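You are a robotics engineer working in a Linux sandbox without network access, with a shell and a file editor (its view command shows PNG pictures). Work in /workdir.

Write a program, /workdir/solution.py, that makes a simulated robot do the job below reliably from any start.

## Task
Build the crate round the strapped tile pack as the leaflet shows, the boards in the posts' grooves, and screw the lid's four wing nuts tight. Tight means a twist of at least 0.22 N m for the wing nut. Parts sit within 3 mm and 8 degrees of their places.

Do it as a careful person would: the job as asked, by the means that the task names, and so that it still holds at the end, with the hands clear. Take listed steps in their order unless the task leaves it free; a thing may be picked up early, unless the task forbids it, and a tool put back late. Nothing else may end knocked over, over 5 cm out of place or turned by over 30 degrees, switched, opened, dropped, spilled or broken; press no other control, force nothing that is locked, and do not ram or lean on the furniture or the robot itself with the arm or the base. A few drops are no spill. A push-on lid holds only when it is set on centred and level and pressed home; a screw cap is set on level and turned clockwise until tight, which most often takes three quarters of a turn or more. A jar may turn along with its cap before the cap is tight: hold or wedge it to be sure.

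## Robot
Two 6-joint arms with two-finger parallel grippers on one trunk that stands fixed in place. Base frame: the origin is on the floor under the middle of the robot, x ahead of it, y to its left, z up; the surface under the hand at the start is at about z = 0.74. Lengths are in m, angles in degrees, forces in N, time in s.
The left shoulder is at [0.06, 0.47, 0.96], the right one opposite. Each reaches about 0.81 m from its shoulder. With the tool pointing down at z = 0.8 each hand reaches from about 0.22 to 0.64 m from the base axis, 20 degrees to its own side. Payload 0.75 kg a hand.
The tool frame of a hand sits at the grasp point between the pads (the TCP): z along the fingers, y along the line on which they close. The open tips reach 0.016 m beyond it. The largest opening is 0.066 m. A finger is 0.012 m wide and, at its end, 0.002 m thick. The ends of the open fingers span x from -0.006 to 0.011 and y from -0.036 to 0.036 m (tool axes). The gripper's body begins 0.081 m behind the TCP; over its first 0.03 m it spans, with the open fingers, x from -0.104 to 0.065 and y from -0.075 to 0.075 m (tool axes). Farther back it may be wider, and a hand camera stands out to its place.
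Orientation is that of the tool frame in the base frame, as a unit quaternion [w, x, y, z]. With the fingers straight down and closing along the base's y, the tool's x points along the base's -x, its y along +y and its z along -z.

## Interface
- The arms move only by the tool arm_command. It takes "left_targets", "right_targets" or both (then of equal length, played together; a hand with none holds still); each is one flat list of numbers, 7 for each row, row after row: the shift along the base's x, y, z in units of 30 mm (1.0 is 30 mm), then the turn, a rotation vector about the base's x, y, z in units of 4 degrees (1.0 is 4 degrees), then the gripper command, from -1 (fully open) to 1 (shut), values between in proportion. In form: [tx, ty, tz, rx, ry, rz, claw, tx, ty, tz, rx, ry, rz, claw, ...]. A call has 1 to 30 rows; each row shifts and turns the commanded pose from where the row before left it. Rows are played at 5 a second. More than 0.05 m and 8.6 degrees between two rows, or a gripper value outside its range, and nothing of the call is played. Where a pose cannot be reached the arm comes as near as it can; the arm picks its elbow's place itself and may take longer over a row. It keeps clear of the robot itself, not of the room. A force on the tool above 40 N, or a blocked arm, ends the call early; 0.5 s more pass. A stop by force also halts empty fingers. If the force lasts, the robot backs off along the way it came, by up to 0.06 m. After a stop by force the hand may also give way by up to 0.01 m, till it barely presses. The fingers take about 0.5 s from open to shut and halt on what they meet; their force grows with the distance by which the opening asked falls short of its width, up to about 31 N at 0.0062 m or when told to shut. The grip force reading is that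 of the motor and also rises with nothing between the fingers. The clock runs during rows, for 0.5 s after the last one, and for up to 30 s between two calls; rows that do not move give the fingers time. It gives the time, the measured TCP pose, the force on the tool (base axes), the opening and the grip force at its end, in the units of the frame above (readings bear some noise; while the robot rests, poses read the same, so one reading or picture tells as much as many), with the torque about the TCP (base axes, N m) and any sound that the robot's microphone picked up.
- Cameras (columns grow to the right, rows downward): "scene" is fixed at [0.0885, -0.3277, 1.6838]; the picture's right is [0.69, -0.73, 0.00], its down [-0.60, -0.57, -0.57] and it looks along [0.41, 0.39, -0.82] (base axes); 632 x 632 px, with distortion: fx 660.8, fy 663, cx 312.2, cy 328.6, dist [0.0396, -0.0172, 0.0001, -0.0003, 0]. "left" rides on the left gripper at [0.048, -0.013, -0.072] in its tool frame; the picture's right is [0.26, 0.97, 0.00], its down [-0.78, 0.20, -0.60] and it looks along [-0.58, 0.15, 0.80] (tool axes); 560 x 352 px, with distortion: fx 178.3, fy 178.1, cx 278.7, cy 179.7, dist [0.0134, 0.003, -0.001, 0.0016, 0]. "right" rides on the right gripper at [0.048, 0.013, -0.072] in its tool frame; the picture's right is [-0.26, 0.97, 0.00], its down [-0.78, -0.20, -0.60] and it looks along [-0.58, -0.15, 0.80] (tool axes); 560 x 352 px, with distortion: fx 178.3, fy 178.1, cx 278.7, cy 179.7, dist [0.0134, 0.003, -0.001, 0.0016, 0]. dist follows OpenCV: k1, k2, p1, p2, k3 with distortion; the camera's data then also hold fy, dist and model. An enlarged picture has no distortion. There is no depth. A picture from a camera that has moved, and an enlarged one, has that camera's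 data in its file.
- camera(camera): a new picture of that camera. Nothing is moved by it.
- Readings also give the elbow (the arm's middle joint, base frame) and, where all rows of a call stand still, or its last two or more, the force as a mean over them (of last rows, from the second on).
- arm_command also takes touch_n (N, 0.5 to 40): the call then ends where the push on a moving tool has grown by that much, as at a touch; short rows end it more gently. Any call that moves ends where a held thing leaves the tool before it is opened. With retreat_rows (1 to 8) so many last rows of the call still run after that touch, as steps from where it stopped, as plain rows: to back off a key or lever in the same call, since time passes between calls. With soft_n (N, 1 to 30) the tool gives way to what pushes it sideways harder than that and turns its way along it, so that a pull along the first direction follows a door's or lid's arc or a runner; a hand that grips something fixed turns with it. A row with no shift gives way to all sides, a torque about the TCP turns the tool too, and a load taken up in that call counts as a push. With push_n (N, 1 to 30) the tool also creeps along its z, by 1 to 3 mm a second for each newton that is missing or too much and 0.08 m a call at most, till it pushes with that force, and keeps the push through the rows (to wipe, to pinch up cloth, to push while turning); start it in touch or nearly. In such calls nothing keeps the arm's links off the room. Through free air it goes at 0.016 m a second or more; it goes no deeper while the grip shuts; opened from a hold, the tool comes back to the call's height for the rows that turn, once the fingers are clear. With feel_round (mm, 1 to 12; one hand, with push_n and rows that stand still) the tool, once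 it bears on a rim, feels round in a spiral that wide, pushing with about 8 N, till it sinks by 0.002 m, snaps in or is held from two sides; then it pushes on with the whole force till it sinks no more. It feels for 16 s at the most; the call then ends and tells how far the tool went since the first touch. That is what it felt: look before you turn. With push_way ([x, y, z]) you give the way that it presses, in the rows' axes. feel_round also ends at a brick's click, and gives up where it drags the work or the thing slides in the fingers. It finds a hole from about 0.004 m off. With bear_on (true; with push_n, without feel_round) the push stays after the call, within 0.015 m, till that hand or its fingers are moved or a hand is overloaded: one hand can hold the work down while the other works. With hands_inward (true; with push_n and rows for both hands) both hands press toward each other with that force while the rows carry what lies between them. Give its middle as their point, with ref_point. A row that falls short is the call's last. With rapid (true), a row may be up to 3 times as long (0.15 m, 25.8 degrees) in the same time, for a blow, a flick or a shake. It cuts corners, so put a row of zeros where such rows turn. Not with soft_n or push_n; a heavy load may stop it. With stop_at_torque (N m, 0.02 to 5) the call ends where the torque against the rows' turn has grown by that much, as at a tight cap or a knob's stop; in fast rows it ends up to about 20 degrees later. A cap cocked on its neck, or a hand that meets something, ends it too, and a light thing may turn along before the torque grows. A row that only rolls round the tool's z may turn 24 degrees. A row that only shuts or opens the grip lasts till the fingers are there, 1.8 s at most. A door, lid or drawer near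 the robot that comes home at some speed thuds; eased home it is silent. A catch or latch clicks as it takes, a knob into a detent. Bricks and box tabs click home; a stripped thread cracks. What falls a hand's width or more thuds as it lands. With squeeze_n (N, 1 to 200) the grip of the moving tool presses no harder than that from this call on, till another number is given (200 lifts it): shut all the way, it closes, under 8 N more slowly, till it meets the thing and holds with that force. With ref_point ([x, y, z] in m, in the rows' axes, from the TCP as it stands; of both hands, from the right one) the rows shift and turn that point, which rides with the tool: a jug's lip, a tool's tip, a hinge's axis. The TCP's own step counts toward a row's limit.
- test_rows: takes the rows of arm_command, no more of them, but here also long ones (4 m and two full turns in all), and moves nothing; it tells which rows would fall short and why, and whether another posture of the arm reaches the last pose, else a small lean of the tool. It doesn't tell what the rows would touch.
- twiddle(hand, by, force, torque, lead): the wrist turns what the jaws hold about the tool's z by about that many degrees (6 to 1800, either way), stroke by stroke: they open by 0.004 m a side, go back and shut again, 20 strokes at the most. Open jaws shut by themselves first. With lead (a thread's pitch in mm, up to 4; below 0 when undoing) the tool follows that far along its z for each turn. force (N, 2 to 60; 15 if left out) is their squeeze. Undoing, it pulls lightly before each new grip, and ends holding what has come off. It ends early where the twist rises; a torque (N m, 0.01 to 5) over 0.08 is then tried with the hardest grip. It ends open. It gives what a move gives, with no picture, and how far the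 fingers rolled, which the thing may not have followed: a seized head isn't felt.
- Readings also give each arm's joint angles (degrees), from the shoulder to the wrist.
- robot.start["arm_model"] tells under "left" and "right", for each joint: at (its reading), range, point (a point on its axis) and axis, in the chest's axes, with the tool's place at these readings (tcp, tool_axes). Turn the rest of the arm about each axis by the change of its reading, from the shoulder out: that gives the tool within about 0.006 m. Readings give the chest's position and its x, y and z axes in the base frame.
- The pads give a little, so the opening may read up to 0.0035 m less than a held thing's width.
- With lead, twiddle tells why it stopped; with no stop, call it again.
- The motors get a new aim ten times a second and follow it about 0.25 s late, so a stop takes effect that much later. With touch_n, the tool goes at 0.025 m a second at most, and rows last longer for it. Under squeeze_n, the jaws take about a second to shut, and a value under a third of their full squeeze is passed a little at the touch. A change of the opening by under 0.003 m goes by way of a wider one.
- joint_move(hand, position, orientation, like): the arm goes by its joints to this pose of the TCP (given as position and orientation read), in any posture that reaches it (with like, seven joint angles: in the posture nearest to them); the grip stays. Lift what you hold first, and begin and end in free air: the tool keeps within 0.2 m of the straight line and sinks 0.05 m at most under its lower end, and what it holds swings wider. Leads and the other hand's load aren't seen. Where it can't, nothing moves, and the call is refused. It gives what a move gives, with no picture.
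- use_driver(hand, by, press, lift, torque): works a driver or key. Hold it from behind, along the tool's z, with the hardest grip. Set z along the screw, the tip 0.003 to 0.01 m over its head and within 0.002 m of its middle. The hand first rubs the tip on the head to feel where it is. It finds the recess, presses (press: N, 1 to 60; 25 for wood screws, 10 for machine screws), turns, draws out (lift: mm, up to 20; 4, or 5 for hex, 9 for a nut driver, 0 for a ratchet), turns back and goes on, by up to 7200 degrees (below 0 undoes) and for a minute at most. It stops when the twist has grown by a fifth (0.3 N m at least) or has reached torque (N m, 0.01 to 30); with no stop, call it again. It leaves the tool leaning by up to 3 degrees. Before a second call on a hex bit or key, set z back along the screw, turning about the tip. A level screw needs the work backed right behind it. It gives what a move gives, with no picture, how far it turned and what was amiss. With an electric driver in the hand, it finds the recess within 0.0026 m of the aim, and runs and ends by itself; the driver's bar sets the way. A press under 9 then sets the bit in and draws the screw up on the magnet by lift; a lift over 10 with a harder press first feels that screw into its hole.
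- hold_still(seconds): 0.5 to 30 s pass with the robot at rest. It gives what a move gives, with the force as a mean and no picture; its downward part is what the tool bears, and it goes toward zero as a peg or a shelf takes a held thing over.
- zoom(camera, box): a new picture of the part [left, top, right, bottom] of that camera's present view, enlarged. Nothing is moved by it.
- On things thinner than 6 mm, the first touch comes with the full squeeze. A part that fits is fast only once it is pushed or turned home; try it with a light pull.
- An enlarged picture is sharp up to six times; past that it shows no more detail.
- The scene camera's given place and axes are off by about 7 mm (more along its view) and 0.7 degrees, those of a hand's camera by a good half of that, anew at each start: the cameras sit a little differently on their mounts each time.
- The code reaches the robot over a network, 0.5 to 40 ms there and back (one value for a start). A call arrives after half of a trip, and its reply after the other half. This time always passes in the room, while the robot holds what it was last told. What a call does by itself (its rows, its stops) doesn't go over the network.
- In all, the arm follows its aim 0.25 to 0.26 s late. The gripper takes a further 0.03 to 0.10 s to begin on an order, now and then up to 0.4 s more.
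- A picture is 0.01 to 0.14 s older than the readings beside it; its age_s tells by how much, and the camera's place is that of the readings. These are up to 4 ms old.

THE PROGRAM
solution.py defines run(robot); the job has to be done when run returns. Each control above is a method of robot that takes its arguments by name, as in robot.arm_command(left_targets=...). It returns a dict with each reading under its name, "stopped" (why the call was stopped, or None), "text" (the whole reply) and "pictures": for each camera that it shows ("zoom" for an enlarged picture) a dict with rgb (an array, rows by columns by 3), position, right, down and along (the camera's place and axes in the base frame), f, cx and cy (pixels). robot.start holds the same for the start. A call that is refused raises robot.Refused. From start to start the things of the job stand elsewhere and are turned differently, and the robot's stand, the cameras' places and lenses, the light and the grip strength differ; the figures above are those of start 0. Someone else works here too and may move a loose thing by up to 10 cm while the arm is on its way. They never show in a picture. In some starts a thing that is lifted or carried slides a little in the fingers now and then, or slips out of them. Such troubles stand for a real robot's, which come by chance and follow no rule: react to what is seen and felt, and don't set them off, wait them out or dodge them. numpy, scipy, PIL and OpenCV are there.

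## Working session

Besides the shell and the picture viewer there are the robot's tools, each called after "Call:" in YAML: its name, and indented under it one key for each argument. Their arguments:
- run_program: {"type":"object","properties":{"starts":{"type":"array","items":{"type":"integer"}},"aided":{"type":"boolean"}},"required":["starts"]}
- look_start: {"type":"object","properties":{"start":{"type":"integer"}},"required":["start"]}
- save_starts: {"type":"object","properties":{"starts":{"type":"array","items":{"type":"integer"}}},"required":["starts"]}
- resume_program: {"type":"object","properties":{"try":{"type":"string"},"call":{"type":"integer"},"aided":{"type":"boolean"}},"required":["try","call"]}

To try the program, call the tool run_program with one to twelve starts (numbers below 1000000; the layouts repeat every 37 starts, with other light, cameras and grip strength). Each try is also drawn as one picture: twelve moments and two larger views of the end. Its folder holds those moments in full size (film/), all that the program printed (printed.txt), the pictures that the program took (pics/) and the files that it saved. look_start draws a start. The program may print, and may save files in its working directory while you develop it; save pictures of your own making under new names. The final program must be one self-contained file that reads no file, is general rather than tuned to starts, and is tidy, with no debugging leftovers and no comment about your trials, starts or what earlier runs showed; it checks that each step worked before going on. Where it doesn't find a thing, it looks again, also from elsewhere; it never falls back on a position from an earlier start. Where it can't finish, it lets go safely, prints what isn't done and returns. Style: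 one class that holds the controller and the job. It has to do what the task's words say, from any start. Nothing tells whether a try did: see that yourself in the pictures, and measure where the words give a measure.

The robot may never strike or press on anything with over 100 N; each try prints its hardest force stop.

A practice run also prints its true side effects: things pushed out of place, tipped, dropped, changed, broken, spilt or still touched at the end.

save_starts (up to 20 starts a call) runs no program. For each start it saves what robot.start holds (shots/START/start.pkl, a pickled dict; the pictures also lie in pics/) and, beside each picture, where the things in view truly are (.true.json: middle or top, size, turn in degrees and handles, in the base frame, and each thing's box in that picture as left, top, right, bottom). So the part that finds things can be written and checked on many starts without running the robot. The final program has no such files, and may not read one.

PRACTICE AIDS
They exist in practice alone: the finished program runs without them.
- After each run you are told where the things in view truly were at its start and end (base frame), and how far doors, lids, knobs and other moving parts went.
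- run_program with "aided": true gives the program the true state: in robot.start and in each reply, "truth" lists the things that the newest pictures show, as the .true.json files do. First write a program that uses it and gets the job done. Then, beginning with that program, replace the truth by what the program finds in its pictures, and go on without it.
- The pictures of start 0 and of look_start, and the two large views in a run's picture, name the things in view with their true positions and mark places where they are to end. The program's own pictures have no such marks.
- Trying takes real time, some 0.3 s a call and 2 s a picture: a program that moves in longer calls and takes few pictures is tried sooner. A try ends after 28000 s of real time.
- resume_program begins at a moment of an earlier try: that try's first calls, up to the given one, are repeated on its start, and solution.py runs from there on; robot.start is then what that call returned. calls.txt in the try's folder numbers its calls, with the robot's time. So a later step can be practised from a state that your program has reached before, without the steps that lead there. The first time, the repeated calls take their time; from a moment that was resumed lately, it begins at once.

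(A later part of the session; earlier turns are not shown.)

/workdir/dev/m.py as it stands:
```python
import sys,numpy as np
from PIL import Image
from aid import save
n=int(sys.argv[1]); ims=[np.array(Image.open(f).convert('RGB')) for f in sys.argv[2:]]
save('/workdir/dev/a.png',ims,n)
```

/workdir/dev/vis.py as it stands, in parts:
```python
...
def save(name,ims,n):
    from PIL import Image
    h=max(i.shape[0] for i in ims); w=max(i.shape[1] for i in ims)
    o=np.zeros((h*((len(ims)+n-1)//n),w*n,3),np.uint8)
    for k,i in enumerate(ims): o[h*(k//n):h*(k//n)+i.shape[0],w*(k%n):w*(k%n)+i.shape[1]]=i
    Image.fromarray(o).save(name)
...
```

Call:
run_program:
  starts: [71,45,70]

```text
start 71: the program ran to its end; ended at 2094 s after 1532 calls; force stops 0; side effects: none; picture: runs/048_start71/film.png
truly, at the start (base frame, m): crate base middle [0.527, 0.061, 0.815], turned -2.0 degrees; strapped tile pack middle [0.401, 0.478, 0.79], turned -30.0 degrees; grooved post middle [0.312, 0.224, 0.792], turned 145.0 degrees; grooved post middle [0.341, 0.369, 0.792], turned 78.0 degrees; grooved post middle [0.409, 0.189, 0.792], turned -157.0 degrees; grooved post middle [0.312, 0.007, 0.792], turned 137.0 degrees; long side board middle [0.475, 0.255, 0.774], turned -80.0 degrees; long side board middle [0.515, 0.262, 0.774], turned -80.0 degrees; long side board middle [0.554, 0.269, 0.774], turned -80.0 degrees; long side board middle [0.593, 0.276, 0.774], turned -80.0 degrees; short side board middle [0.311, -0.241, 0.774], turned -3.0 degrees; short side board middle [0.313, -0.201, 0.774], turned -3.0 degrees; short side board middle [0.315, -0.161, 0.774], turned -3.0 degrees; short side board middle [0.317, -0.121, 0.774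], turned -3.0 degrees; crate lid middle [0.54, -0.156, 0.756], turned -102.0 degrees; wing nut middle [0.351, -0.44, 0.75], turned 64.0 degrees
truly, at the end (base frame, m): crate base middle [0.316, 0.0, 0.815], turned -4.0 degrees; strapped tile pack middle [0.316, -0.001, 0.818], turned 176.0 degrees; grooved post middle [0.246, 0.06, 0.82], turned -93.0 degrees; grooved post middle [0.238, -0.049, 0.82], turned 1.0 degrees; grooved post middle [0.386, -0.06, 0.82], turned 82.0 degrees; long side board middle [0.312, -0.054, 0.794], turned 176.0 degrees; long side board middle [0.32, 0.055, 0.846], turned 176.0 degrees; long side board middle [0.32, 0.055, 0.794], turned -4.0 degrees; long side board middle [0.312, -0.054, 0.846], turned -4.0 degrees; short side board middle [0.241, 0.006, 0.794], turned 85.0 degrees; crate lid middle [0.315, -0.001, 0.888], turned 176.0 degrees; wing nut middle [0.245, 0.06, 0.89], turned -61.0 degrees; wing nut middle [0.387, -0.061, 0.89], turned -87.0 degrees; wing nut middle [0.395, 0.049, 0.89], turned 140.0 degrees; wing nut middle [0.237, -0.05, 0.89], turned -104.0 degrees
1324 1818s TROUBLE the nut has slid in the fingers ['<lambda>', 'fill_seat', 'enter', 'insist_on_grip']
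1532 2094s seated 18 cpu 140

start 45: the program ran to its end; ended at 1604 s after 1246 calls; force stops 0; side effects: none; picture: runs/048_start45/film.png
truly, at the start (base frame, m): crate base middle [0.4, 0.048, 0.815], turned 176.0 degrees; strapped tile pack middle [0.423, 0.412, 0.79], turned 28.0 degrees; grooved post middle [0.27, 0.51, 0.792], turned -73.0 degrees; grooved post middle [0.353, 0.282, 0.792], turned -101.0 degrees; grooved post middle [0.591, 0.091, 0.792], turned -68.0 degrees; grooved post middle [0.559, 0.397, 0.792], turned 172.0 degrees; long side board middle [0.486, 0.269, 0.774], turned -109.0 degrees; long side board middle [0.523, 0.256, 0.774], turned -109.0 degrees; long side board middle [0.561, 0.243, 0.774], turned -109.0 degrees; long side board middle [0.599, 0.23, 0.774], turned -109.0 degrees; short side board middle [0.311, -0.256, 0.774], turned 10.0 degrees; short side board middle [0.304, -0.217, 0.774], turned 10.0 degrees; short side board middle [0.297, -0.178, 0.774], turned 10.0 degrees; short side board middle [0.29, -0.138, 0.774], turned 10.0 degrees; crate lid middle [0.458, -0.175, 0.756], turned -93.0 degrees; wing nut middle [0.381, -0.353, 0.75], turned -72.0 degrees
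truly, at the end (base frame, m): crate base middle [0.33, 0.057, 0.815], turned -120.0 degrees; strapped tile pack middle [0.329, 0.057, 0.818], turned -120.0 degrees; grooved post middle [0.416, 0.095, 0.82], turned 150.0 degrees; grooved post middle [0.319, 0.149, 0.82], turned -120.0 degrees; grooved post middle [0.341, -0.036, 0.82], turned 60.0 degrees; grooved post middle [0.246, 0.019, 0.82], turned -32.0 degrees; long side board middle [0.282, 0.084, 0.794], turned 61.0 degrees; long side board middle [0.379, 0.03, 0.876], turned 60.0 degrees; long side board middle [0.56, 0.243, 0.774], turned -109.0 degrees; long side board middle [0.598, 0.23, 0.774], turned -109.0 degrees; short side board middle [0.366, 0.122, 0.794], turned -29.0 degrees; short side board middle [0.304, -0.217, 0.774], turned 10.0 degrees; short side board middle [0.297, -0.178, 0.774], turned 10.0 degrees; short side board middle [0.293, -0.008, 0.794], turned -30.0 degrees; crate lid middle [0.458, -0.175, 0.756], turned -93.0 degrees; wing nut middle [0.381, -0.353, 0.75], turned -72.0 degrees
292 367s TROUBLE the post has slid in the fingers ['<lambda>', 'fill_seat', 'enter', 'insist_on_grip']
728 1002s TROUBLE the long board does not sit in its place ['<lambda>', 'fill_seat', 'let_down', 'lose']
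857 1155s TROUBLE not all parts are to be seen: long board ['search', 'survey']
987 1304s TROUBLE not all parts are to be seen: long board ['search', 'survey']
1116 1454s TROUBLE not all parts are to be seen: long board ['search', 'survey']
1246 1604s TROUBLE not all parts are to be seen: long board ['search', 'survey']
Not done: the lower boards, the upper boards, the lid, the wing nuts, because not all parts are to be seen: long board.
1246 1604s seated 8 cpu 163

start 70: the program ran to its end; ended at 2096 s after 1458 calls; force stops 0; side effects: none; picture: runs/048_start70/film.png
truly, at the start (base frame, m): crate base middle [0.467, 0.081, 0.815], turned -68.0 degrees; strapped tile pack middle [0.377, 0.479, 0.79], turned 18.0 degrees; grooved post middle [0.301, 0.264, 0.792], turned 58.0 degrees; grooved post middle [0.241, 0.013, 0.792], turned -107.0 degrees; grooved post middle [0.271, 0.077, 0.792], turned 167.0 degrees; grooved post middle [0.25, 0.321, 0.792], turned 53.0 degrees; long side board middle [0.446, 0.308, 0.774], turned -86.0 degrees; long side board middle [0.486, 0.311, 0.774], turned -86.0 degrees; long side board middle [0.526, 0.314, 0.774], turned -86.0 degrees; long side board middle [0.566, 0.317, 0.774], turned -86.0 degrees; short side board middle [0.302, -0.242, 0.774], turned 9.0 degrees; short side board middle [0.296, -0.203, 0.774], turned 9.0 degrees; short side board middle [0.29, -0.163, 0.774], turned 9.0 degrees; short side board middle [0.283, -0.124, 0.774], turned 9.0 degrees; crate lid middle [0.464, -0.388, 0.756], turned 100.0 degrees; wing nut middle [0.249, -0.447, 0.75], turned 64.0 degrees
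truly, at the end (base frame, m): crate base middle [0.298, 0.032, 0.815], turned -93.0 degrees; strapped tile pack middle [0.297, 0.032, 0.818], turned -93.0 degrees; grooved post middle [0.357, 0.103, 0.82], turned 176.0 degrees; grooved post middle [0.238, -0.04, 0.82], turned -3.0 degrees; grooved post middle [0.247, 0.11, 0.82], turned -94.0 degrees; grooved post middle [0.349, -0.046, 0.82], turned 87.0 degrees; long side board middle [0.243, 0.035, 0.846], turned 87.0 degrees; long side board middle [0.353, 0.028, 0.846], turned -93.0 degrees; long side board middle [0.242, 0.034, 0.794], turned 87.0 degrees; long side board middle [0.353, 0.029, 0.794], turned -93.0 degrees; crate lid middle [0.298, 0.032, 0.888], turned 87.0 degrees; wing nut middle [0.357, 0.104, 0.89], turned 140.0 degrees; wing nut middle [0.247, 0.11, 0.89], turned 127.0 degrees; wing nut middle [0.239, -0.04, 0.89], turned -104.0 degrees; wing nut middle [0.349, -0.046, 0.89], turned -133.0 degrees; board holder middle [0.501, 0.313, 0.751], turned -85.0 degrees
758 1047s TROUBLE the lid has slipped out of the fingers ['<lambda>', 'fill_seat', 'pick', 'check_grip', 'load', 'lose']
1458 2096s seated 18 cpu 131
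```

```bash
cd /workdir/runs; for r in 048_start71 048_start70; do echo == $r; grep "PLAN nut\| pull \|VERIFY\|seated \[\|stopped in" $r/log.txt | awk '/PLAN nut/{f=1} f' | grep -v " stroke " | cut -c1-170; done; awk '/PLAN nut/{f++} f==1' 048_start70/log.txt | grep " stroke " | cut -c1-90 | head -40
```

```text
== 048_start71
864 1092s PLAN nut right tilt 0 [ 75. -55. 140.] from [ 585.8 -363.8] short 0 cost 2.5
963 1274s stopped stopped in row 20 (right hand): the torque grew by the amount asked; the commanded pose is now the measured one
988 1295s pull -5 -2 -4 -4 -3 -0 -7 -4 -3 -4 -6 -2 2 3 13 23 28 40
994 1299s seated [-0.1  0.   0.3][ -0.1   0.1 -21.7] 0.39
994 1299s PLAN nut right tilt 0 [-75. -55. 140.] from [ 545.3 -350.8] short 0 cost 2.5
1095 1485s stopped stopped in row 29 (right hand): the torque grew by the amount asked; the commanded pose is now the measured one
1119 1505s pull -5 -5 -4 -4 -3 -4 -6 -4 -5 -5 -3 -3 -3 -5 -3 15 33 38
1125 1508s seated [0.  0.  0.3][ -0.2  -0.1 -21.7] 0.46
1125 1508s PLAN nut right tilt 0 [-75.  55. 140.] from [ 358.1 -435.8] short 0 cost 4.7
1227 1698s stopped stopped in row 17 (right hand): the torque grew by the amount asked; the commanded pose is now the measured one
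1251 1721s pull -6 -4 -7 -4 -1 -6 0 -4 -5 -1 3 3 14 26 29 31 36
1257 1724s seated [-0.   0.   0.3][ -0.2  -0.3 -28.1] 0.50
1276 1756s PLAN nut left tilt 0 [ 75.  55. 140.] from [250.6   6.6] short 0 cost 0.7
1335 1835s PLAN nut left tilt 0 [ 75.  55. 140.] from [333.9 199.9] short 0 cost 2.0
1441 2014s stopped stopped in row 30 (left hand): the torque grew by the amount asked; the commanded pose is now the measured one
1461 2030s pull -6 -10 -1 -5 -5 -2 -0 8 17 17 23 24 33 33
1467 2033s seated [ 0.  -0.1  0.3][ -0.    0.  -22.5] 0.38
1467 2033s VERIFY
1493 2057s pull -4 -1 -4 -5 -4 -5 1 1 -2 -5 7 34 46
1499 2060s seated [-0.   0.1  0.6][ -0.3  -0.  -22.6] 0.38
1499 2060s VERIFY
1524 2082s pull -4 -5 -7 -6 -4 -4 -2 -5 9 24 36 41
1530 2085s seated [0.1 0.  0.4][ -0.3  -0.1 -24.2] 0.43
== 048_start70
799 1090s PLAN nut right tilt 0 [ 75.  55. 140.] from [ 606.5 -281.4] short 0 cost 3.2
898 1267s stopped stopped in row 28 (right hand): the torque grew by the amount asked; the commanded pose is now the measured one
923 1287s pull 4 -5 -3 -4 -1 -5 -2 -5 -4 -6 -2 -8 2 1 -7 -3 13 39 50
929 1290s seated [0.  0.  0.2][ -0.2  -0.1 -22.1] 0.38
948 1321s PLAN nut right tilt 0 [ 75. -55. 140.] from [ 510.4 -149.6] short 0 cost 2.5
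1046 1500s stopped stopped in row 27 (right hand): the torque grew by the amount asked; the commanded pose is now the measured one
1073 1524s pull 2 -1 -0 -7 -1 -1 -0 -5 1 -3 -2 0 1 19 -7 0 3 18 35 39
1079 1526s seated [-0.1  0.   0.1][ -0.   -0.3 -24.3] 0.40
1100 1566s PLAN nut left tilt 0 [-75.  55. 140.] from [252.7  35.4] short 0 cost 0.5
1209 1761s stopped stopped in row 27 (left hand): the torque grew by the amount asked; the commanded pose is now the measured one
1236 1785s pull -4 -2 -7 -3 -3 -1 -3 -5 -7 2 -2 13 -2 -8 -2 -3 -5 -8 12 36 47
1242 1788s seated [-0.1  0.1  0.2][ -0.1   0.  -23.8] 0.35
1261 1821s PLAN nut left tilt 0 [-75. -55. 140.] from [300.3  98.6] short 0 cost 0.7
1359 2001s stopped stopped in row 30 (left hand): the torque grew by the amount asked; the commanded pose is now the measured one
1381 2020s pull -9 -5 -2 -4 -2 -2 -4 -9 -2 -6 15 19 31 24 40
1387 2023s seated [ 0.1 -0.1  0.3][ -0.1   0.1 -21.2] 0.42
1387 2023s VERIFY
1419 2055s pull -4 -3 -3 -1 -5 -2 -6 -1 -3 3 -6 7 -1 1 -5 1 9 27 58
1425 2058s seated [0.  0.2 0.5][  0.1  -0.1 -39.4] 0.41
1425 2058s VERIFY
1450 2084s pull 1 -6 6 4 -4 3 -6 -4 4 5 33 42
1456 2086s seated [-0.   0.4  1.1][ -0.2   0.2 -26.3] 0.37
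837 1145s stroke [ 1.  -0.7 26.9] q5 144 twist 0.03 gap 21.3 Fo [2.5, -3.9, -1.7] 
843 1156s stroke [-0.6 -0.8 22.4] q5 144 twist 0.01 gap 21.9 Fo [2.2, -1.9, -1.5] 
849 1166s stroke [-0.8 -1.2 24. ] q5 144 twist 0.05 gap 21.6 Fo [1.7, -2.0, -0.8] 
855 1177s stroke [ 0.  -0.5 22.9] q5 145 twist 0.10 gap 21.4 Fo [1.3, -1.7, -1.4] 
861 1188s stroke [ 0.2 -0.5 25.3] q5 144 twist 0.05 gap 21.5 Fo [2.0, -0.8, -0.9] 
867 1198s stroke [ 0.2 -0.8 23.9] q5 144 twist 0.08 gap 21.7 Fo [0.7, -1.1, -0.4] 
873 1208s stroke [ 0.8 -0.5 22.2] q5 144 twist 0.05 gap 21.1 Fo [0.6, -0.6, -0.5] 
879 1219s stroke [-0.3 -0.6 26.6] q5 144 twist 0.06 gap 21.5 Fo [1.0, -0.8, -0.4] 
885 1230s stroke [-0.5 -0.9 23.1] q5 145 twist 0.06 gap 22.0 Fo [0.1, 0.1, 0.3] 
892 1251s stroke [ 0.5 -0.4 27.6] q5 145 twist 0.05 gap 21.3 Fo [0.3, 0.0, 0.7] 
898 1267s stroke [ 1.2 -0.7 22.4] q5 24 twist -0.03 gap 21.7 Fo [0.3, -0.1, 0.0] stopped i
905 1274s stroke [ 0.9  2.  26.8] q5 5 twist 0.09 gap 21.3 Fo [0.0, -0.2, -0.6] 
906 1274s stroke [ 0.9  2.1 26.8] q5 7 twist -0.00 gap 21.3 Fo [0.2, 0.0, 0.4] 
907 1275s stroke [ 0.9  2.1 26.8] q5 9 twist 0.02 gap 21.3 Fo [0.7, 0.2, -0.9] 
908 1276s stroke [ 0.9  2.2 26.8] q5 10 twist 0.01 gap 21.3 Fo [1.2, -0.2, -0.4] 
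909 1277s stroke [ 1.   2.1 26.9] q5 13 twist 0.04 gap 21.3 Fo [0.2, -0.7, -0.5] 
910 1277s stroke [ 1.   2.2 26.8] q5 15 twist -0.00 gap 21.3 Fo [0.5, -0.5, 0.2] 
911 1278s stroke [ 1.   2.1 26.8] q5 17 twist 0.03 gap 21.3 Fo [0.5, -0.1, 0.3] 
912 1279s stroke [ 1.   2.1 26.8] q5 19 twist -0.00 gap 21.3 Fo [0.2, -0.2, -0.6] 
913 1280s stroke [ 1.1  2.1 26.8] q5 21 twist 0.01 gap 21.3 Fo [0.7, -1.2, -0.1] 
914 1280s stroke [ 1.1  2.1 26.8] q5 23 twist -0.01 gap 21.3 Fo [0.4, -0.8, -0.8] 
915 1281s stroke [ 1.1  2.2 26.8] q5 25 twist 0.03 gap 21.3 Fo [0.7, 0.6, 0.3] 
916 1282s stroke [ 1.   2.1 26.7] q5 27 twist -0.03 gap 21.3 Fo [0.0, 0.4, 0.2] 
917 1283s stroke [ 1.1  2.2 26.7] q5 29 twist 0.07 gap 21.3 Fo [0.2, 0.8, 0.2] 
918 1283s stroke [ 1.4  2.  26.7] q5 31 twist 0.06 gap 21.5 Fo [0.4, 0.2, -0.5] 
919 1284s stroke [ 1.8  1.6 26.6] q5 32 twist -0.02 gap 21.5 Fo [-1.1, 0.4, 0.9] 
920 1285s stroke [ 2.2  1.4 26.5] q5 35 twist 0.02 gap 21.5 Fo [0.6, -0.1, 0.2] 
921 1286s stroke [ 2.3  1.3 26.6] q5 36 twist 0.18 gap 21.6 Fo [-0.4, 0.1, 0.1] 
922 1286s stroke [ 2.3  1.3 26.6] q5 37 twist 0.44 gap 21.6 Fo [-0.2, -0.3, -0.7] 
923 1287s stroke [ 2.4  1.2 26.5] q5 39 twist 0.55 gap 21.7 Fo [0.1, -0.3, -0.1] 
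```

```bash
cd /workdir/runs; awk '$1>=660 && $1<=735' 048_start45/log.txt | cut -c1-250; ls 048_start45/dbg | awk -F_ '$1>=690 && $1<=730'
```

```text
662 885s grip left [-0.2 -0.2  3.2][ 0.1  0.3 -0. ] 0.55/0.00/97
665 885s measure [ 0.5 -0.4  0.1][-0.4 -0.2  0.1] 0.49/2299 | [-1.8 -0.3 -3. ][ 0.1  2.8 -0.4] 0.48/658 | [ 0.4 -0.5  0.4][ 0.   0.5 -4.4] 0.45/552 | [1.4 0.4 0.3][-0.5 -0.4  4.6] 0.46/252 cam [0. 0. 0.][0. 0. 0.]
665 885s align [[-1.6 -0.   0.7] [-1.8 -1.2 -6.4]]
668 892s   over [[-0.9 -1.6  0.6] [-1.  -1.5  0.3]] [-0.   0.1 -0. ]
669 894s   over [[ 0.6  2.5 -2. ] [ 0.6  2.4 -2.2]] [0.1 0.1 0. ]
670 896s   over [[-0.   0.4 -1.7] [ 0.   0.4 -1.8]] [-0.   0.1  0. ]
671 896s grip left [ 0.4 -0.3  0.4][-0.  -0.9 -0.1] 0.45/0.00/102
674 896s measure [-0.   0.3  0.6][-0.5 -0.1  0.3] 0.47/2381 | [-1.3 -0.3 -0.8][ 0.2  0.9 -0.3] 0.45/702 | [ 1.4 -0.5  0.7][ 0.1  0.5 -4.3] 0.45/568 | [1.7 1.3 0.7][-0.4 -0.5  4.3] 0.46/256 cam [0. 0. 0.][0. 0. 0.]
674 896s align [[-0.7  0.1  5.8] [-0.7  0.   5.8]]
677 908s grip left [-0.  -0.   5.1][ 0.1 -0.3  0. ] 0.55/0.00/101
680 908s measure [ 0.3 -0.6 -0.1][-0.6 -0.2  0.1] 0.49/2313 | [ 2.3 -0.1 -0.9][ 0.2 -0.3 -0. ] 0.30/676 | [ 0.3 -0.5  0.3][-0.   0.6 -4.4] 0.45/514 | [ 1.2 -0.1  0.3][-0.4 -0.1  2.8] 0.48/270 cam [0. 0. 0.][0. 0. 0.]
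680 908s align [[ 2.7  1.1  0.2] [ 2.7 -0.3  1.5]]
682 914s   over [[-0.2  1.2 -5.2] [ 0.   1.  -5.2]] [-0.2  0.   0.1]
683 916s   over [[-0.7 -0.3  2.1] [-0.8 -0.3  2. ]] [ 0.1  0.  -0. ]
684 918s   over [[ 1.2 -1.8 -0.2] [ 1.2 -1.8  0.5]] [-0.1 -0.3  0. ]
685 920s   over [[ 0.8 -0.2  1.5] [ 0.8 -0.2  2.2]] [-0.4 -0.3  0. ]
686 921s   over [[ 1.5  1.5 -1.9] [ 1.5  1.5 -1.8]] [-0. -0.  0.]
687 923s   over [[-1.  -0.5 -1.7] [-0.9 -0.6 -2. ]] [0.4 0.1 0. ]
688 925s   over [[-1.5 -0.7 -0.3] [-1.7 -0.6 -0.4]] [ 0.1  0.1 -0.2]
689 925s grip left [ 0.1 -0.2  0.9][ 0.1 -0.1 -0. ] 0.61/0.00/95
692 925s measure [ 0.2 -0.3  0.2][-0.6 -0.1  0.3] 0.48/2284 | [-0.3 -0.2 -1.7][ 0.2 -1.3 -0.1] 0.33/650 | [0.7 0.1 0.7][ 0.1  0.6 -4.2] 0.43/622 | [2.  0.8 0.4][ 0.  -0.3  4.5] 0.49/250 cam [0. 0. 0.][0. 0. 0.]
692 925s align [[-1.9  0.4  2.7] [-1.9  0.8  5.8]]
695 937s grip left [-0.9 -0.1  1.6][-0.   2.1  0. ] 0.46/0.00/97
698 937s measure [ 0.2 -0.5  0.1][-0.4 -0.1  0. ] 0.49/2277 | [-0.6 -0.1 -1.1][ 0.  -0.9 -0.1] 0.26/638 | [0.  0.3 0.5][ 0.3  0.3 -3.8] 0.45/584 | [ 1.  -0.6  0.3][-0.5 -0.2 -2.8] 0.49/263 cam [0. 0. 0.][0. 0. 0.]
698 937s align [[-0.4 -0.2 -2. ] [-0.4 -0.8 -4.4]]
700 943s   over [[-1.1  1.7 -1.5] [-0.8  1.6 -1.7]] [0.3 0.1 0.2]
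701 945s   over [[ 2.5 -2.   2.1] [ 2.5 -2.   2.3]] [-0.2 -0.1  0. ]
702 947s   over [[ 0.4 -0.8  1.1] [ 0.6 -0.9  1. ]] [0.1 0.  0.1]
703 949s   over [[-1.1 -0.9  0.6] [-1.9 -0.5  1. ]] [-0.2 -0.2 -0.4]
704 950s   over [[-1.1  0.5  0.3] [-1.   0.5  0.4]] [-0.1 -0.   0. ]
705 952s   over [[-0.3 -0.7 -0.4] [-0.4 -0.6 -0.4]] [-0.   0.  -0.1]
706 952s grip left [ 0.4 -0.2  1.1][ 0. -1. -0.] 0.58/0.00/96
709 952s measure [ 0.2 -0.8  0.2][-0.4 -0.1 -0.1] 0.49/2287 | [ 1.8 -0.3 -1.6][ 0.1 -1.7 -0.1] 0.33/646 | [-0.5 -0.3  0.4][ 0.1  0.5 -3.8] 0.45/550 | [ 0.7 -0.5  0.5][-0.5 -0.2 -1.6] 0.47/270 cam [0. 0. 0.][0. 0. 0.]
709 952s align [[1.9 0.4 1.6] [1.7 0.6 7.8]]
712 964s grip left [-0.8  0.1  1.9][0.  1.8 0. ] 0.49/0.00/96
715 964s measure [ 0.3 -0.1  1.1][-0.4 -0.1  0. ] 0.45/2262 | [-1.5  0.1 -0.4][ 0.  -0.1 -0.1] 0.26/620 | [ 0.5 -0.4  1.1][ 0.1  0.4 -3.9] 0.44/542 | [1.9 0.  0.9][-0.4 -0.4 -1.3] 0.50/255 cam [0. 0. 0.][0. 0. 0.]
715 964s align [[-2.  -0.4 -3.4] [-2.1 -0.8 -7.2]]
716 969s down [-2.1 -2.3 15.1]
718 978s down [ 0.1 -3.4 14.4]
720 988s down [ 0.7 -3.4 13.7]
728 1002s measure [ 0.6 -0.2 -0.1][-0.4 -0.2  0.2] 0.48/2814 | [-0.1  1.6  5.3][ 0.6 -0.3  0.7] 0.17/939 | [-0.5 -1.9  0.1][0.1 0.4 0.4] 0.37/791 | [ 0.5 -0.8 -0.2][-0.5 -0.3  0.4] 0.50/414 cam [0. 0. 0.][0. 0. 0.]
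728 1002s seated [1.2 1.1 5. ][ 0.2 -0.4  0.7] 0.17
728 1002s TROUBLE the long board does not sit in its place ['<lambda>', 'fill_seat', 'let_down', 'lose']
731 1009s stock long board [408.2  -8.3  52.3] wide 0.32/0.00 close 0.29/0.00 n 0.49
734 1011s stock long board [ 384.  -151.2   86.9] wide 0.24/0.00 close 0.15/0.00 n 0.30
0692_measure.jpg
0695_grip.jpg
0698_measure.jpg
0706_grip.jpg
0709_measure.jpg
0712_grip.jpg
0715_measure.jpg
0728_measure.jpg
```

```bash
cd /workdir/runs; grep "PLAN" 048_start45/log.txt | tail -2; awk '$1>=625 && $1<=662' 048_start45/log.txt | cut -c1-220; cd ../dev; python3 m.py 2 ../runs/048_start45/dbg/0715_measure.jpg ../runs/048_start45/dbg/0728_measure.jpg; python3 -c "
from PIL import Image; print(Image.open('/workdir/runs/048_start45/dbg/0715_measure.jpg').size)"
```

```text
525 698s PLAN long board left tilt 0 [ 0. 55. 28.] from [490.  267.4] short 0 cost 2.5
575 761s PLAN long board left tilt 0 [  0. -55.  28.] from [526.8 254.8] short 0 cost 3.1
625 830s grip left [-0.4 -0.2  2.2][0.1 0.9 0. ] 0.55/0.00/96
628 830s measure [0.1 0.  0.2][-0.4 -0.1  0.2] 0.49/2324 | [ 1.5 -0.1 -1.6][ 0.1 -3.  -0.1] 0.30/644 | [ 1.1 -1.9  0.2][ 0.1  0.5 -0.5] 0.47/526 | [1.7 1.  0.2][-0.2 -0.5  4.2] 0.47/249 cam [0. 0. 0.][0. 0. 0.]
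628 830s align [[2.8 1.3 0.9] [2.6 1.2 7.6]]
631 835s   over [[ 0.2 -1.6 -1.6] [ 0.  -1.5 -1.6]] [-0.2  0.  -0. ]
632 837s   over [[-1.4  1.2 -1.9] [-1.1  1.  -1.9]] [0.4 0.  0.1]
633 839s   over [[-1.3 -0.1 -2.2] [-1.5  0.  -2. ]] [ 0.3 -0.1 -0.1]
634 841s   over [[ 0.1  2.6 -1.2] [ 0.2  2.5 -1.6]] [0.  0.2 0.1]
635 842s   over [[ 0.8 -0.8  5.5] [ 0.6 -0.6  5.8]] [-0.1 -0.1 -0.1]
636 844s   over [[-0.4 -1.  -2.4] [-0.4 -1.1 -2.3]] [ 0.  -0.1  0. ]
637 846s   over [[-0.2 -0.1  0.6] [-0.  -0.2  0.4]] [0.2 0.1 0.1]
638 846s grip left [-0.6 -0.   1.2][0.  1.4 0. ] 0.58/0.00/96
641 846s measure [ 0.2 -0.8  0.8][-0.5 -0.1  0. ] 0.49/2313 | [ 1.  -0.1 -1.8][ 0.1 -1.4 -0. ] 0.29/678 | [ 0.1 -2.   0.7][-0.   0.6 -0.8] 0.44/560 | [2.  0.6 0.8][ 0.  -0.4  4.4] 0.48/248 cam [0. 0. 0.][0. 0. 0.]
641 846s align [[ 0.2 -0.2  3.2] [ 0.2 -0.6  3.4]]
644 858s grip left [-0.6 -0.1  2. ][0.  1.4 0. ] 0.58/0.00/96
647 858s measure [ 0.3 -0.5 -0. ][-0.4 -0.1  0.1] 0.49/2286 | [ 0.8 -0.1 -1.4][ 0.1 -1.4 -0.1] 0.29/658 | [ 0.  -0.5  0.5][ 0.4  0.5 -2.1] 0.44/604 | [ 1.3 -0.4  0.4][-0.8 -0.3  0.4] 0.48/256 cam [0. 0. 0.][0. 0. 0.]
647 858s align [[ 1.5 -0.3 -1.6] [ 1.5 -1.1 -1.4]]
649 862s   over [[-0.6  0.9 -1.3] [-0.8  1.  -1.3]] [ 0.1 -0.  -0.1]
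650 864s   over [[ 1.3  0.1 -0.6] [ 1.8 -0.2 -1. ]] [-0.   0.2  0.2]
651 866s   over [[0.  2.4 1. ] [0.2 2.3 0.8]] [0.1 0.1 0.1]
652 868s   over [[ 0.9  2.7 -0.3] [ 1.1  2.6 -0.5]] [0.1 0.1 0.1]
653 870s   over [[-1.7 -0.6  1.9] [-1.8 -0.5  2.1]] [ 0.  -0.1 -0.1]
654 871s   over [[ 0.3 -0.7  0.4] [ 0.6 -0.9  0.5]] [ 0.1 -0.   0.2]
655 873s   over [[ 0.1 -0.4 -1.5] [ 0.1 -0.3 -2. ]] [-0.2  0.2  0. ]
656 873s grip left [ 0.2 -0.3 -1.9][-0.1 -0.5 -0.1] 0.45/0.00/98
659 873s measure [ 0.3 -0.8  0.4][-0.5 -0.1  0. ] 0.48/2299 | [-0.3 -0.4 -1.4][ 0.1  0.3 -0.3] 0.45/698 | [-0.2 -1.3  0.5][ 0.   0.5 -2.2] 0.43/574 | [1.8 0.5 0.4][-0.5 -0.5  4.2] 0.47/246 cam [0. 0. 0.][0. 0. 0.]
659 873s align [[-0.3 -0.1  2.6] [-0.3  0.2  3.5]]
662 885s grip left [-0.2 -0.2  3.2][ 0.1  0.3 -0. ] 0.55/0.00/97
(1120, 700)
```

View /workdir/runs/048_start45/dbg/0715_measure.jpg

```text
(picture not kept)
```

View /workdir/runs/048_start45/dbg/0728_measure.jpg

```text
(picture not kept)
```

```bash
cd /workdir/runs; awk '$1>=575 && $1<=625' 048_start45/log.txt | grep -v "  over" | cut -c1-220; ls 048_start45/dbg | awk -F_ '$1>=575 && $1<=630' | tr '\n' ' '; cat ../dev/t_fc.py; grep -n "def board_shape" -A8 ../src/b_shapes.py;  grep -n "def post_shape" -A22 ../src/b_shapes.py; sed -n 1,99p ../src/c_vision.py
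```

```text
575 761s measure [ 0.   0.1 -0.1][-0.2 -0.3 -0.1] 0.52/1805 | [-0.1 -2.6 -0.7][-2.   0.8  0.6] 0.43/714 | [-2.1 -1.5 -1.3][0.1 0.2 0.2] 0.46/558 | [ 0.2 -0.1 -0.5][-0.1 -0.3 -1.8] 0.60/691 cam [0. 0. 0.][0. 0. 0.]
575 761s seated [ 1.3 -2.  -0.4][-2.2  0.5 -0.1] 0.43
575 761s PLAN long board left tilt 0 [  0. -55.  28.] from [526.8 254.8] short 0 cost 3.1
578 772s refit long board [-0.6  0.4  1.5][-0.3 -0.  -0.1] 0.51/0.42/271
581 775s refit long board [-0.  -0.   0.2][-0.2 -0.   0.1] 0.49/0.14/252
582 777s grasp [0.6 0.3 1.4]
583 778s shut 6.9
585 780s grip left [ 0.5 -0.6  0. ][-0.1 -1.1 -0.1] 0.52/0.00/98
590 794s grip left [ 0.1 -0.   0.3][ 0.1 -0.2 -0. ] 0.51/0.00/95
593 794s measure [ 0.5 -0.5 -0.1][-0.6 -0.2  0.2] 0.48/2430 | [ 1.  -0.2 -2.9][ 0.3 -1.4 -0. ] 0.31/765 | [ 0.7 -2.3 -0.1][-0.   0.6  2. ] 0.47/658 | [ 0.2 -0.7  0.3][-0.7 -0.3  0.9] 0.49/287 cam [0. 0. 0.][0. 0. 0.]
593 794s align [[ 4.1 -0.7 23.5] [ 4.  -1.3 27.5]]
597 800s grip left [-0.4 -0.1  2.6][0.1 0.7 0. ] 0.59/0.00/99
600 800s measure [ 0.3 -0.3  0.1][-0.5 -0.1  0.2] 0.48/2326 | [ 1.7 -0.  -1.1][ 0.1 -2.9  0. ] 0.31/648 | [ 0.8 -1.7  0.1][-0.   0.5  2. ] 0.45/540 | [1.1 0.2 0.1][-0.3 -0.6 -0. ] 0.52/258 cam [0. 0. 0.][0. 0. 0.]
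600 800s align [[0.9 0.2 3.2] [0.8 0.4 7.7]]
602 802s grip left [-1.4 -0.   0.9][-0.   3.3  0.1] 0.48/0.00/97
605 802s measure [ 0.2 -0.7  0. ][-0.4 -0.1  0. ] 0.48/2278 | [-0.6 -0.1 -1.3][ 0. -1.  0.] 0.26/648 | [-0.3 -0.3  0.5][0.3 0.4 1.9] 0.44/584 | [-0.1 -0.7  0.4][-0.5 -0.2  0.3] 0.52/259 cam [0. 0. 0.][0. 0. 0.]
605 802s align [[-2.6 -0.8 -0.9] [-2.7 -0.3 -5.8]]
615 818s grip left [-0.  -0.2  1.3][ 0.1  0.  -0. ] 0.62/0.00/96
618 818s measure [ 0.2 -0.3  0.1][-0.5 -0.1  0.2] 0.49/2312 | [ 1.4 -0.2 -1.7][ 0.2 -1.5 -0. ] 0.31/680 | [ 0.4 -0.4  0.7][0.3 0.6 1.3] 0.44/580 | [1.7 0.7 0.3][-0.3 -0.5  4.2] 0.47/270 cam [0. 0. 0.][0. 0. 0.]
618 818s align [[ 1.5 -1.2 -1.5] [ 1.4 -0.3  1.5]]
625 830s grip left [-0.4 -0.2  2.2][0.1 0.9 0. ] 0.55/0.00/96
0575_measure.jpg 0578_refit.jpg 0581_refit.jpg 0585_grip.jpg 0590_grip.jpg 0593_measure.jpg 0597_grip.jpg 0600_measure.jpg 0602_grip.jpg 0605_measure.jpg 0615_grip.jpg 0618_measure.jpg 0625_grip.jpg 0628_measure.jpg from devc import *
import json,glob
from t_st import Fake
def picno(run,n):
    zs=[int(l.split()[0]) for l in open(run+'/calls.txt') if l.split()[-1]=='zoom']
    return sorted(int(os.path.basename(f).split('_')[0]) for f in glob.glob(run+'/pics/*_zoom.png'))[zs.index(n)]
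def pic(c,run,n,arm=None):
    n=picno(run,n)
    d=json.load(open('%s/pics/%03d_zoom.json'%(run,n))); d['rgb']=np.array(Image.open('%s/pics/%03d_zoom.png'%(run,n)).convert('RGB'))
    P=picture_pose(d)
    best=None
    for a in [arm] if arm else c.arms:
        q=joints_for(pose(SHOULDER[a.hand]),P@inverse(a.stated_mount))
        k=abs(q[3])+3*(not within_reach(q))
        if best is None or k<best[0]: best=(k,a,q)
    _,a,q=best; a.read=q
    return make_view(d,c.camera(a),[Record(shape=gripper_shape(66),T=c.tool(a))]),a
def lastck(run):
    f=max(glob.glob(run+'/ck/*.pkl'),key=lambda f:int(os.path.basename(f)[:-4])); return load(Dev,Fake(),f)
if __name__=='__main__':
  ims=[]
  for r,ns in (('34',(1333,1336,1339)),('21',(974,977,980)),('23',(1331,1334,1337)),('2',(1091,1094,1097))):
    run='../runs/047_start'+r; c=lastck(run)
    zs=[int(l.split()[0]) for l in open(run+'/calls.txt') if l.split()[-1]=='zoom'][-6:]
    for n in zs[:3]:
        view,a=pic(c,run,n)
        kind = make_kind(c.crate_shape(c.seated), 1, 180, 2.5, 0.33, heading=yaw_of(c.base.T)); place=c.base.T[:2,3]
        lp=likely_poses(view,kind,place+[[-0.13],[0.13]],(),4)
        fits=[fit_shape([view],kind.shape,T,spread_of(8,3,.8,8),(15,7.5,5,2.5,.6)) for T in lp]
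        print(r,n,a.hand,[(pc(c.base.T,f.T),'%.2f %.2f'%(f.score,f.count/len(kind.shape.points))) for f in fits[:2]])
        ims.append(draw(view,kind.shape,fits[0].T if fits else c.base.T))
  save('a.png',ims,3)
96:def board_shape(length, chamfer=1.2):
97-    low, high = np.array([-length / 2, -4, 0]), np.array([length / 2, 4, 52])
98-    edges, solids = [], []
99-    for inset in chamfer * (1 - np.eye(3)):
100-        corners = box_corners(low + inset, high - inset)
101-        edges += [(*a, *b) for a, b in itertools.combinations(corners, 2) if (a != b).sum() == 1 and inset[a != b] > 0]
102-        solids.append((*corners[0], *corners[-1]))
103-    return make_shape(edges, solids, 2.5)
104-
80:def post_shape():
81-    """The grooves are in the +x and +y faces."""
82-    corners = [(-15, -15), (15, -15), (15, -4.6), (8, -4.6), (8, 4.6), (15, 4.6),
83-               (15, 15), (4.6, 15), (4.6, 8), (-4.6, 8), (-4.6, 15), (-15, 15)]
84-    edges = prism(corners, 0, 104) + circle(0, 0, 104, 4.5) + circle(0, 0, 0, 4.5)
85-    return make_shape(edges, [solid(-15, 8, -15, 8, 0, 104), solid(-15, 15, -15, -4.6, 0, 104),
86-                              solid(-15, -4.6, -15, 15, 0, 104), solid(4.6, 15, 4.6, 15, 0, 104)], 2.5)
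87-
88-
89-def notches_shape():
90-    """The edges on a post's top that tell its four sides apart."""
91-    ends = [(15, -4.6, 8, -4.6), (8, -4.6, 8, 4.6), (8, 4.6, 15, 4.6), (-15, -4.6, -15, 4.6)]
92-    edges = [edge for x0, y0, x1, y1 in ends for edge in ((x0, y0, 104, x1, y1, 104), (y0, x0, 104, y1, x1, 104))]
93-    return make_shape(edges, [solid(-15, 15, -15, 15, 102, 104)], 1)
94-
95-
96-def board_shape(length, chamfer=1.2):
97-    low, high = np.array([-length / 2, -4, 0]), np.array([length / 2, 4, 52])
98-    edges, solids = [], []
99-    for inset in chamfer * (1 - np.eye(3)):
100-        corners = box_corners(low + inset, high - inset)
101-        edges += [(*a, *b) for a, b in itertools.combinations(corners, 2) if (a != b).sum() == 1 and inset[a != b] > 0]
102-        solids.append((*corners[0], *corners[-1]))


# ---------------------------------------------------------------- fitting shapes to pictures

def make_view(picture, camera, screens=(), doubt=None):
    """An undistorted picture with its gradients, the camera's pose and its doubt, and the things that hide parts of it."""
    lab = cv2.cvtColor(picture["rgb"].astype(np.float32) / 255, cv2.COLOR_RGB2Lab)
    gx, gy = gradients(lab)
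    return Record(rgb=picture["rgb"], lab=lab, gx=gx, gy=gy, camera=camera, doubt=doubt, screens=list(screens),
                  focal=picture["f"], middle=np.array([picture["cx"], picture["cy"]]), size=np.array(lab.shape[1::-1]))


def gradients(lab):
    smooth = cv2.GaussianBlur(lab, (0, 0), 0.6)
    return cv2.Sobel(smooth, -1, 1, 0, scale=1 / 8), cv2.Sobel(smooth, -1, 0, 1, scale=1 / 8)


def pixels(view, points):
    """Pixels of points that are given in the camera's axes."""
    return view.middle + view.focal * points[..., :2] / np.maximum(points[..., 2:], 1e-3)


def blocked(points, eye, solids, shrink):
    """Which sight lines from the eye to the points pass through one of the boxes."""
    ray = points - eye
    ray[np.abs(ray) < 1e-9] = 1e-9
    t0 = (solids[None, :, :3] + shrink - eye) / ray[:, None]
    t1 = (solids[None, :, 3:] - shrink - eye) / ray[:, None]
    near, far = np.minimum(t0, t1).max(2), np.maximum(t0, t1).min(2)
    return ((near < far) & (near < 1) & (near > 0)).any(1)


def outline(shape, eye):
    """Edge points and directions of a shape, with the flanks of its cylinders as seen from the eye."""
    points, tangents = [shape.points], [shape.tangents]
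    for x, y, z0, z1, radius in shape.rods:
        way = eye[:2] - [x, y]
        flank = np.arccos(min(radius / np.hypot(*way), 1))
        heights = np.arange(z1 - MM, z0, -2.5 * MM)
        for a in np.arctan2(way[1], way[0]) + np.array([-flank, flank]):
            points.append(np.c_[np.tile([x + radius * np.cos(a), y + radius * np.sin(a)], (len(heights), 1)), heights])
            tangents.append(np.tile(UP, (len(heights), 1)))
    return np.vstack(points), np.vstack(tangents)


def seen_edges(view, shape, T, others=()):
    """The edge points of a shape at T that the view shows: their places, pixels and normals in the picture."""
    M = inverse(view.camera) @ T
    eye = inverse(M)[:3, 3]
    points, tangents = outline(shape, eye)
    local = apply(M, points)
    uv = pixels(view, local)
    along = pixels(view, local + tangents @ M[:3, :3].T * 1e-4) - uv
    length = np.linalg.norm(along, axis=1) + 1e-12
    keep = (local[:, 2] > 0.01) & (uv > 2).all(1) & (uv < view.size - 3).all(1)
    keep &= length * local[:, 2] > 0.15e-4 * view.focal
    keep[keep] = ~blocked(points[keep], eye, shape.solids, 0.15 * MM)
    for other in itertools.chain(view.screens, others):
        N = inverse(other.T) @ T
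        start, end = apply(N, eye), apply(N, shape.centre)
        share = np.clip((other.shape.centre - start) @ (end - start) / ((end - start) @ (end - start)), 0, 1)
        if np.linalg.norm(start + share * (end - start) - other.shape.centre) < other.shape.radius + shape.radius:
            keep[keep] = ~blocked(apply(N, points[keep]), start, other.shape.solids, 0.0)
    normals = np.c_[-along[:, 1], along[:, 0]] / length[:, None]
    return Record(points=points[keep], local=local[keep], uv=uv[keep], normals=normals[keep], R=M[:3, :3])


def edge_peaks(view, seen, reach):
    """Offsets and strengths of the picture's edges along the normals of the seen points."""
    steps = np.arange(-reach - 1, reach + 2)
    grid = (seen.uv[:, None] + seen.normals[:, None] * steps[None, :, None]).astype(np.float32)
    gx, gy = (cv2.remap(g, grid, None, cv2.INTER_LINEAR) for g in (view.gx, view.gy))
    nx, ny = seen.normals[:, 0, None, None], seen.normals[:, 1, None, None]
    across, along = np.linalg.norm(gx * nx + gy * ny, axis=2), np.linalg.norm(gy * nx - gx * ny, axis=2)
    before, here, after = across[:, :-2], across[:, 1:-1], across[:, 2:]
    peak = (here >= before) & (here > after)
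    offsets = steps[1:-1] + np.where(peak, 0.5 * (before - after) / np.minimum(before - 2 * here + after, -1e-6), 0)
    strength = np.maximum(here - 1.5 * along[:, 1:-1], 0) * peak
    return offsets, strength ** 2 / (strength ** 2 + 4)


def edge_matches(view, thing, others, reach):
    """The edges within reach of a thing's outline, and how the outline moves with the thing and with the camera."""
    seen = seen_edges(view, thing.shape, thing.T, others)
    if not len(seen.points):
        return None
    n, local = seen.normals, seen.local
    slope = np.c_[n, -(n * local[:, :2]).sum(1) / local[:, 2]] * view.focal / local[:, 2:]
    own, scale = slope @ seen.R, view.focal / np.median(local[:, 2])
    width = int(np.clip(np.ceil(reach * scale), 2, 40))
    offset, strength = edge_peaks(view, seen, width)
    levers, facing = seen.points - thing.shape.centre, own[:, :2] ** 2 / (own ** 2).sum(1, keepdims=True)
    return Record(by_thing=np.c_[own, np.cross(levers, own)], offset=offset, strength=strength,
                  sides=np.c_[facing * (levers[:, :2] > 0), facing * (levers[:, :2] < 0)],
                  by_camera=-np.c_[slope, np.cross(local, slope)], width=width, blur=max(0.8, 0.25 * MM * scale))


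def fit_things(views, things, reaches=(4, 2, 1, 0.6), others=()):
    """Moves things, and the cameras that are in doubt, until the things' edges lie on those of the views.
```

```bash
cd /workdir/dev; python3 - <<'E'
from PIL import Image
r='../runs/048_start45/dbg/'
a=Image.open(r+'0593_measure.jpg'); b=Image.open(r+'0605_measure.jpg')
im=Image.new('RGB',(1400,880))
im.paste(a.crop((0,0,560,350)).resize((700,440)),(0,0)); im.paste(a.crop((0,350,560,700)).resize((700,440)),(700,0))
im.paste(b.crop((0,0,560,350)).resize((700,440)),(0,440)); im.paste(b.crop((0,350,560,700)).resize((700,440)),(700,440))
im.save('a.png')
E
```

```text
(no output)
```

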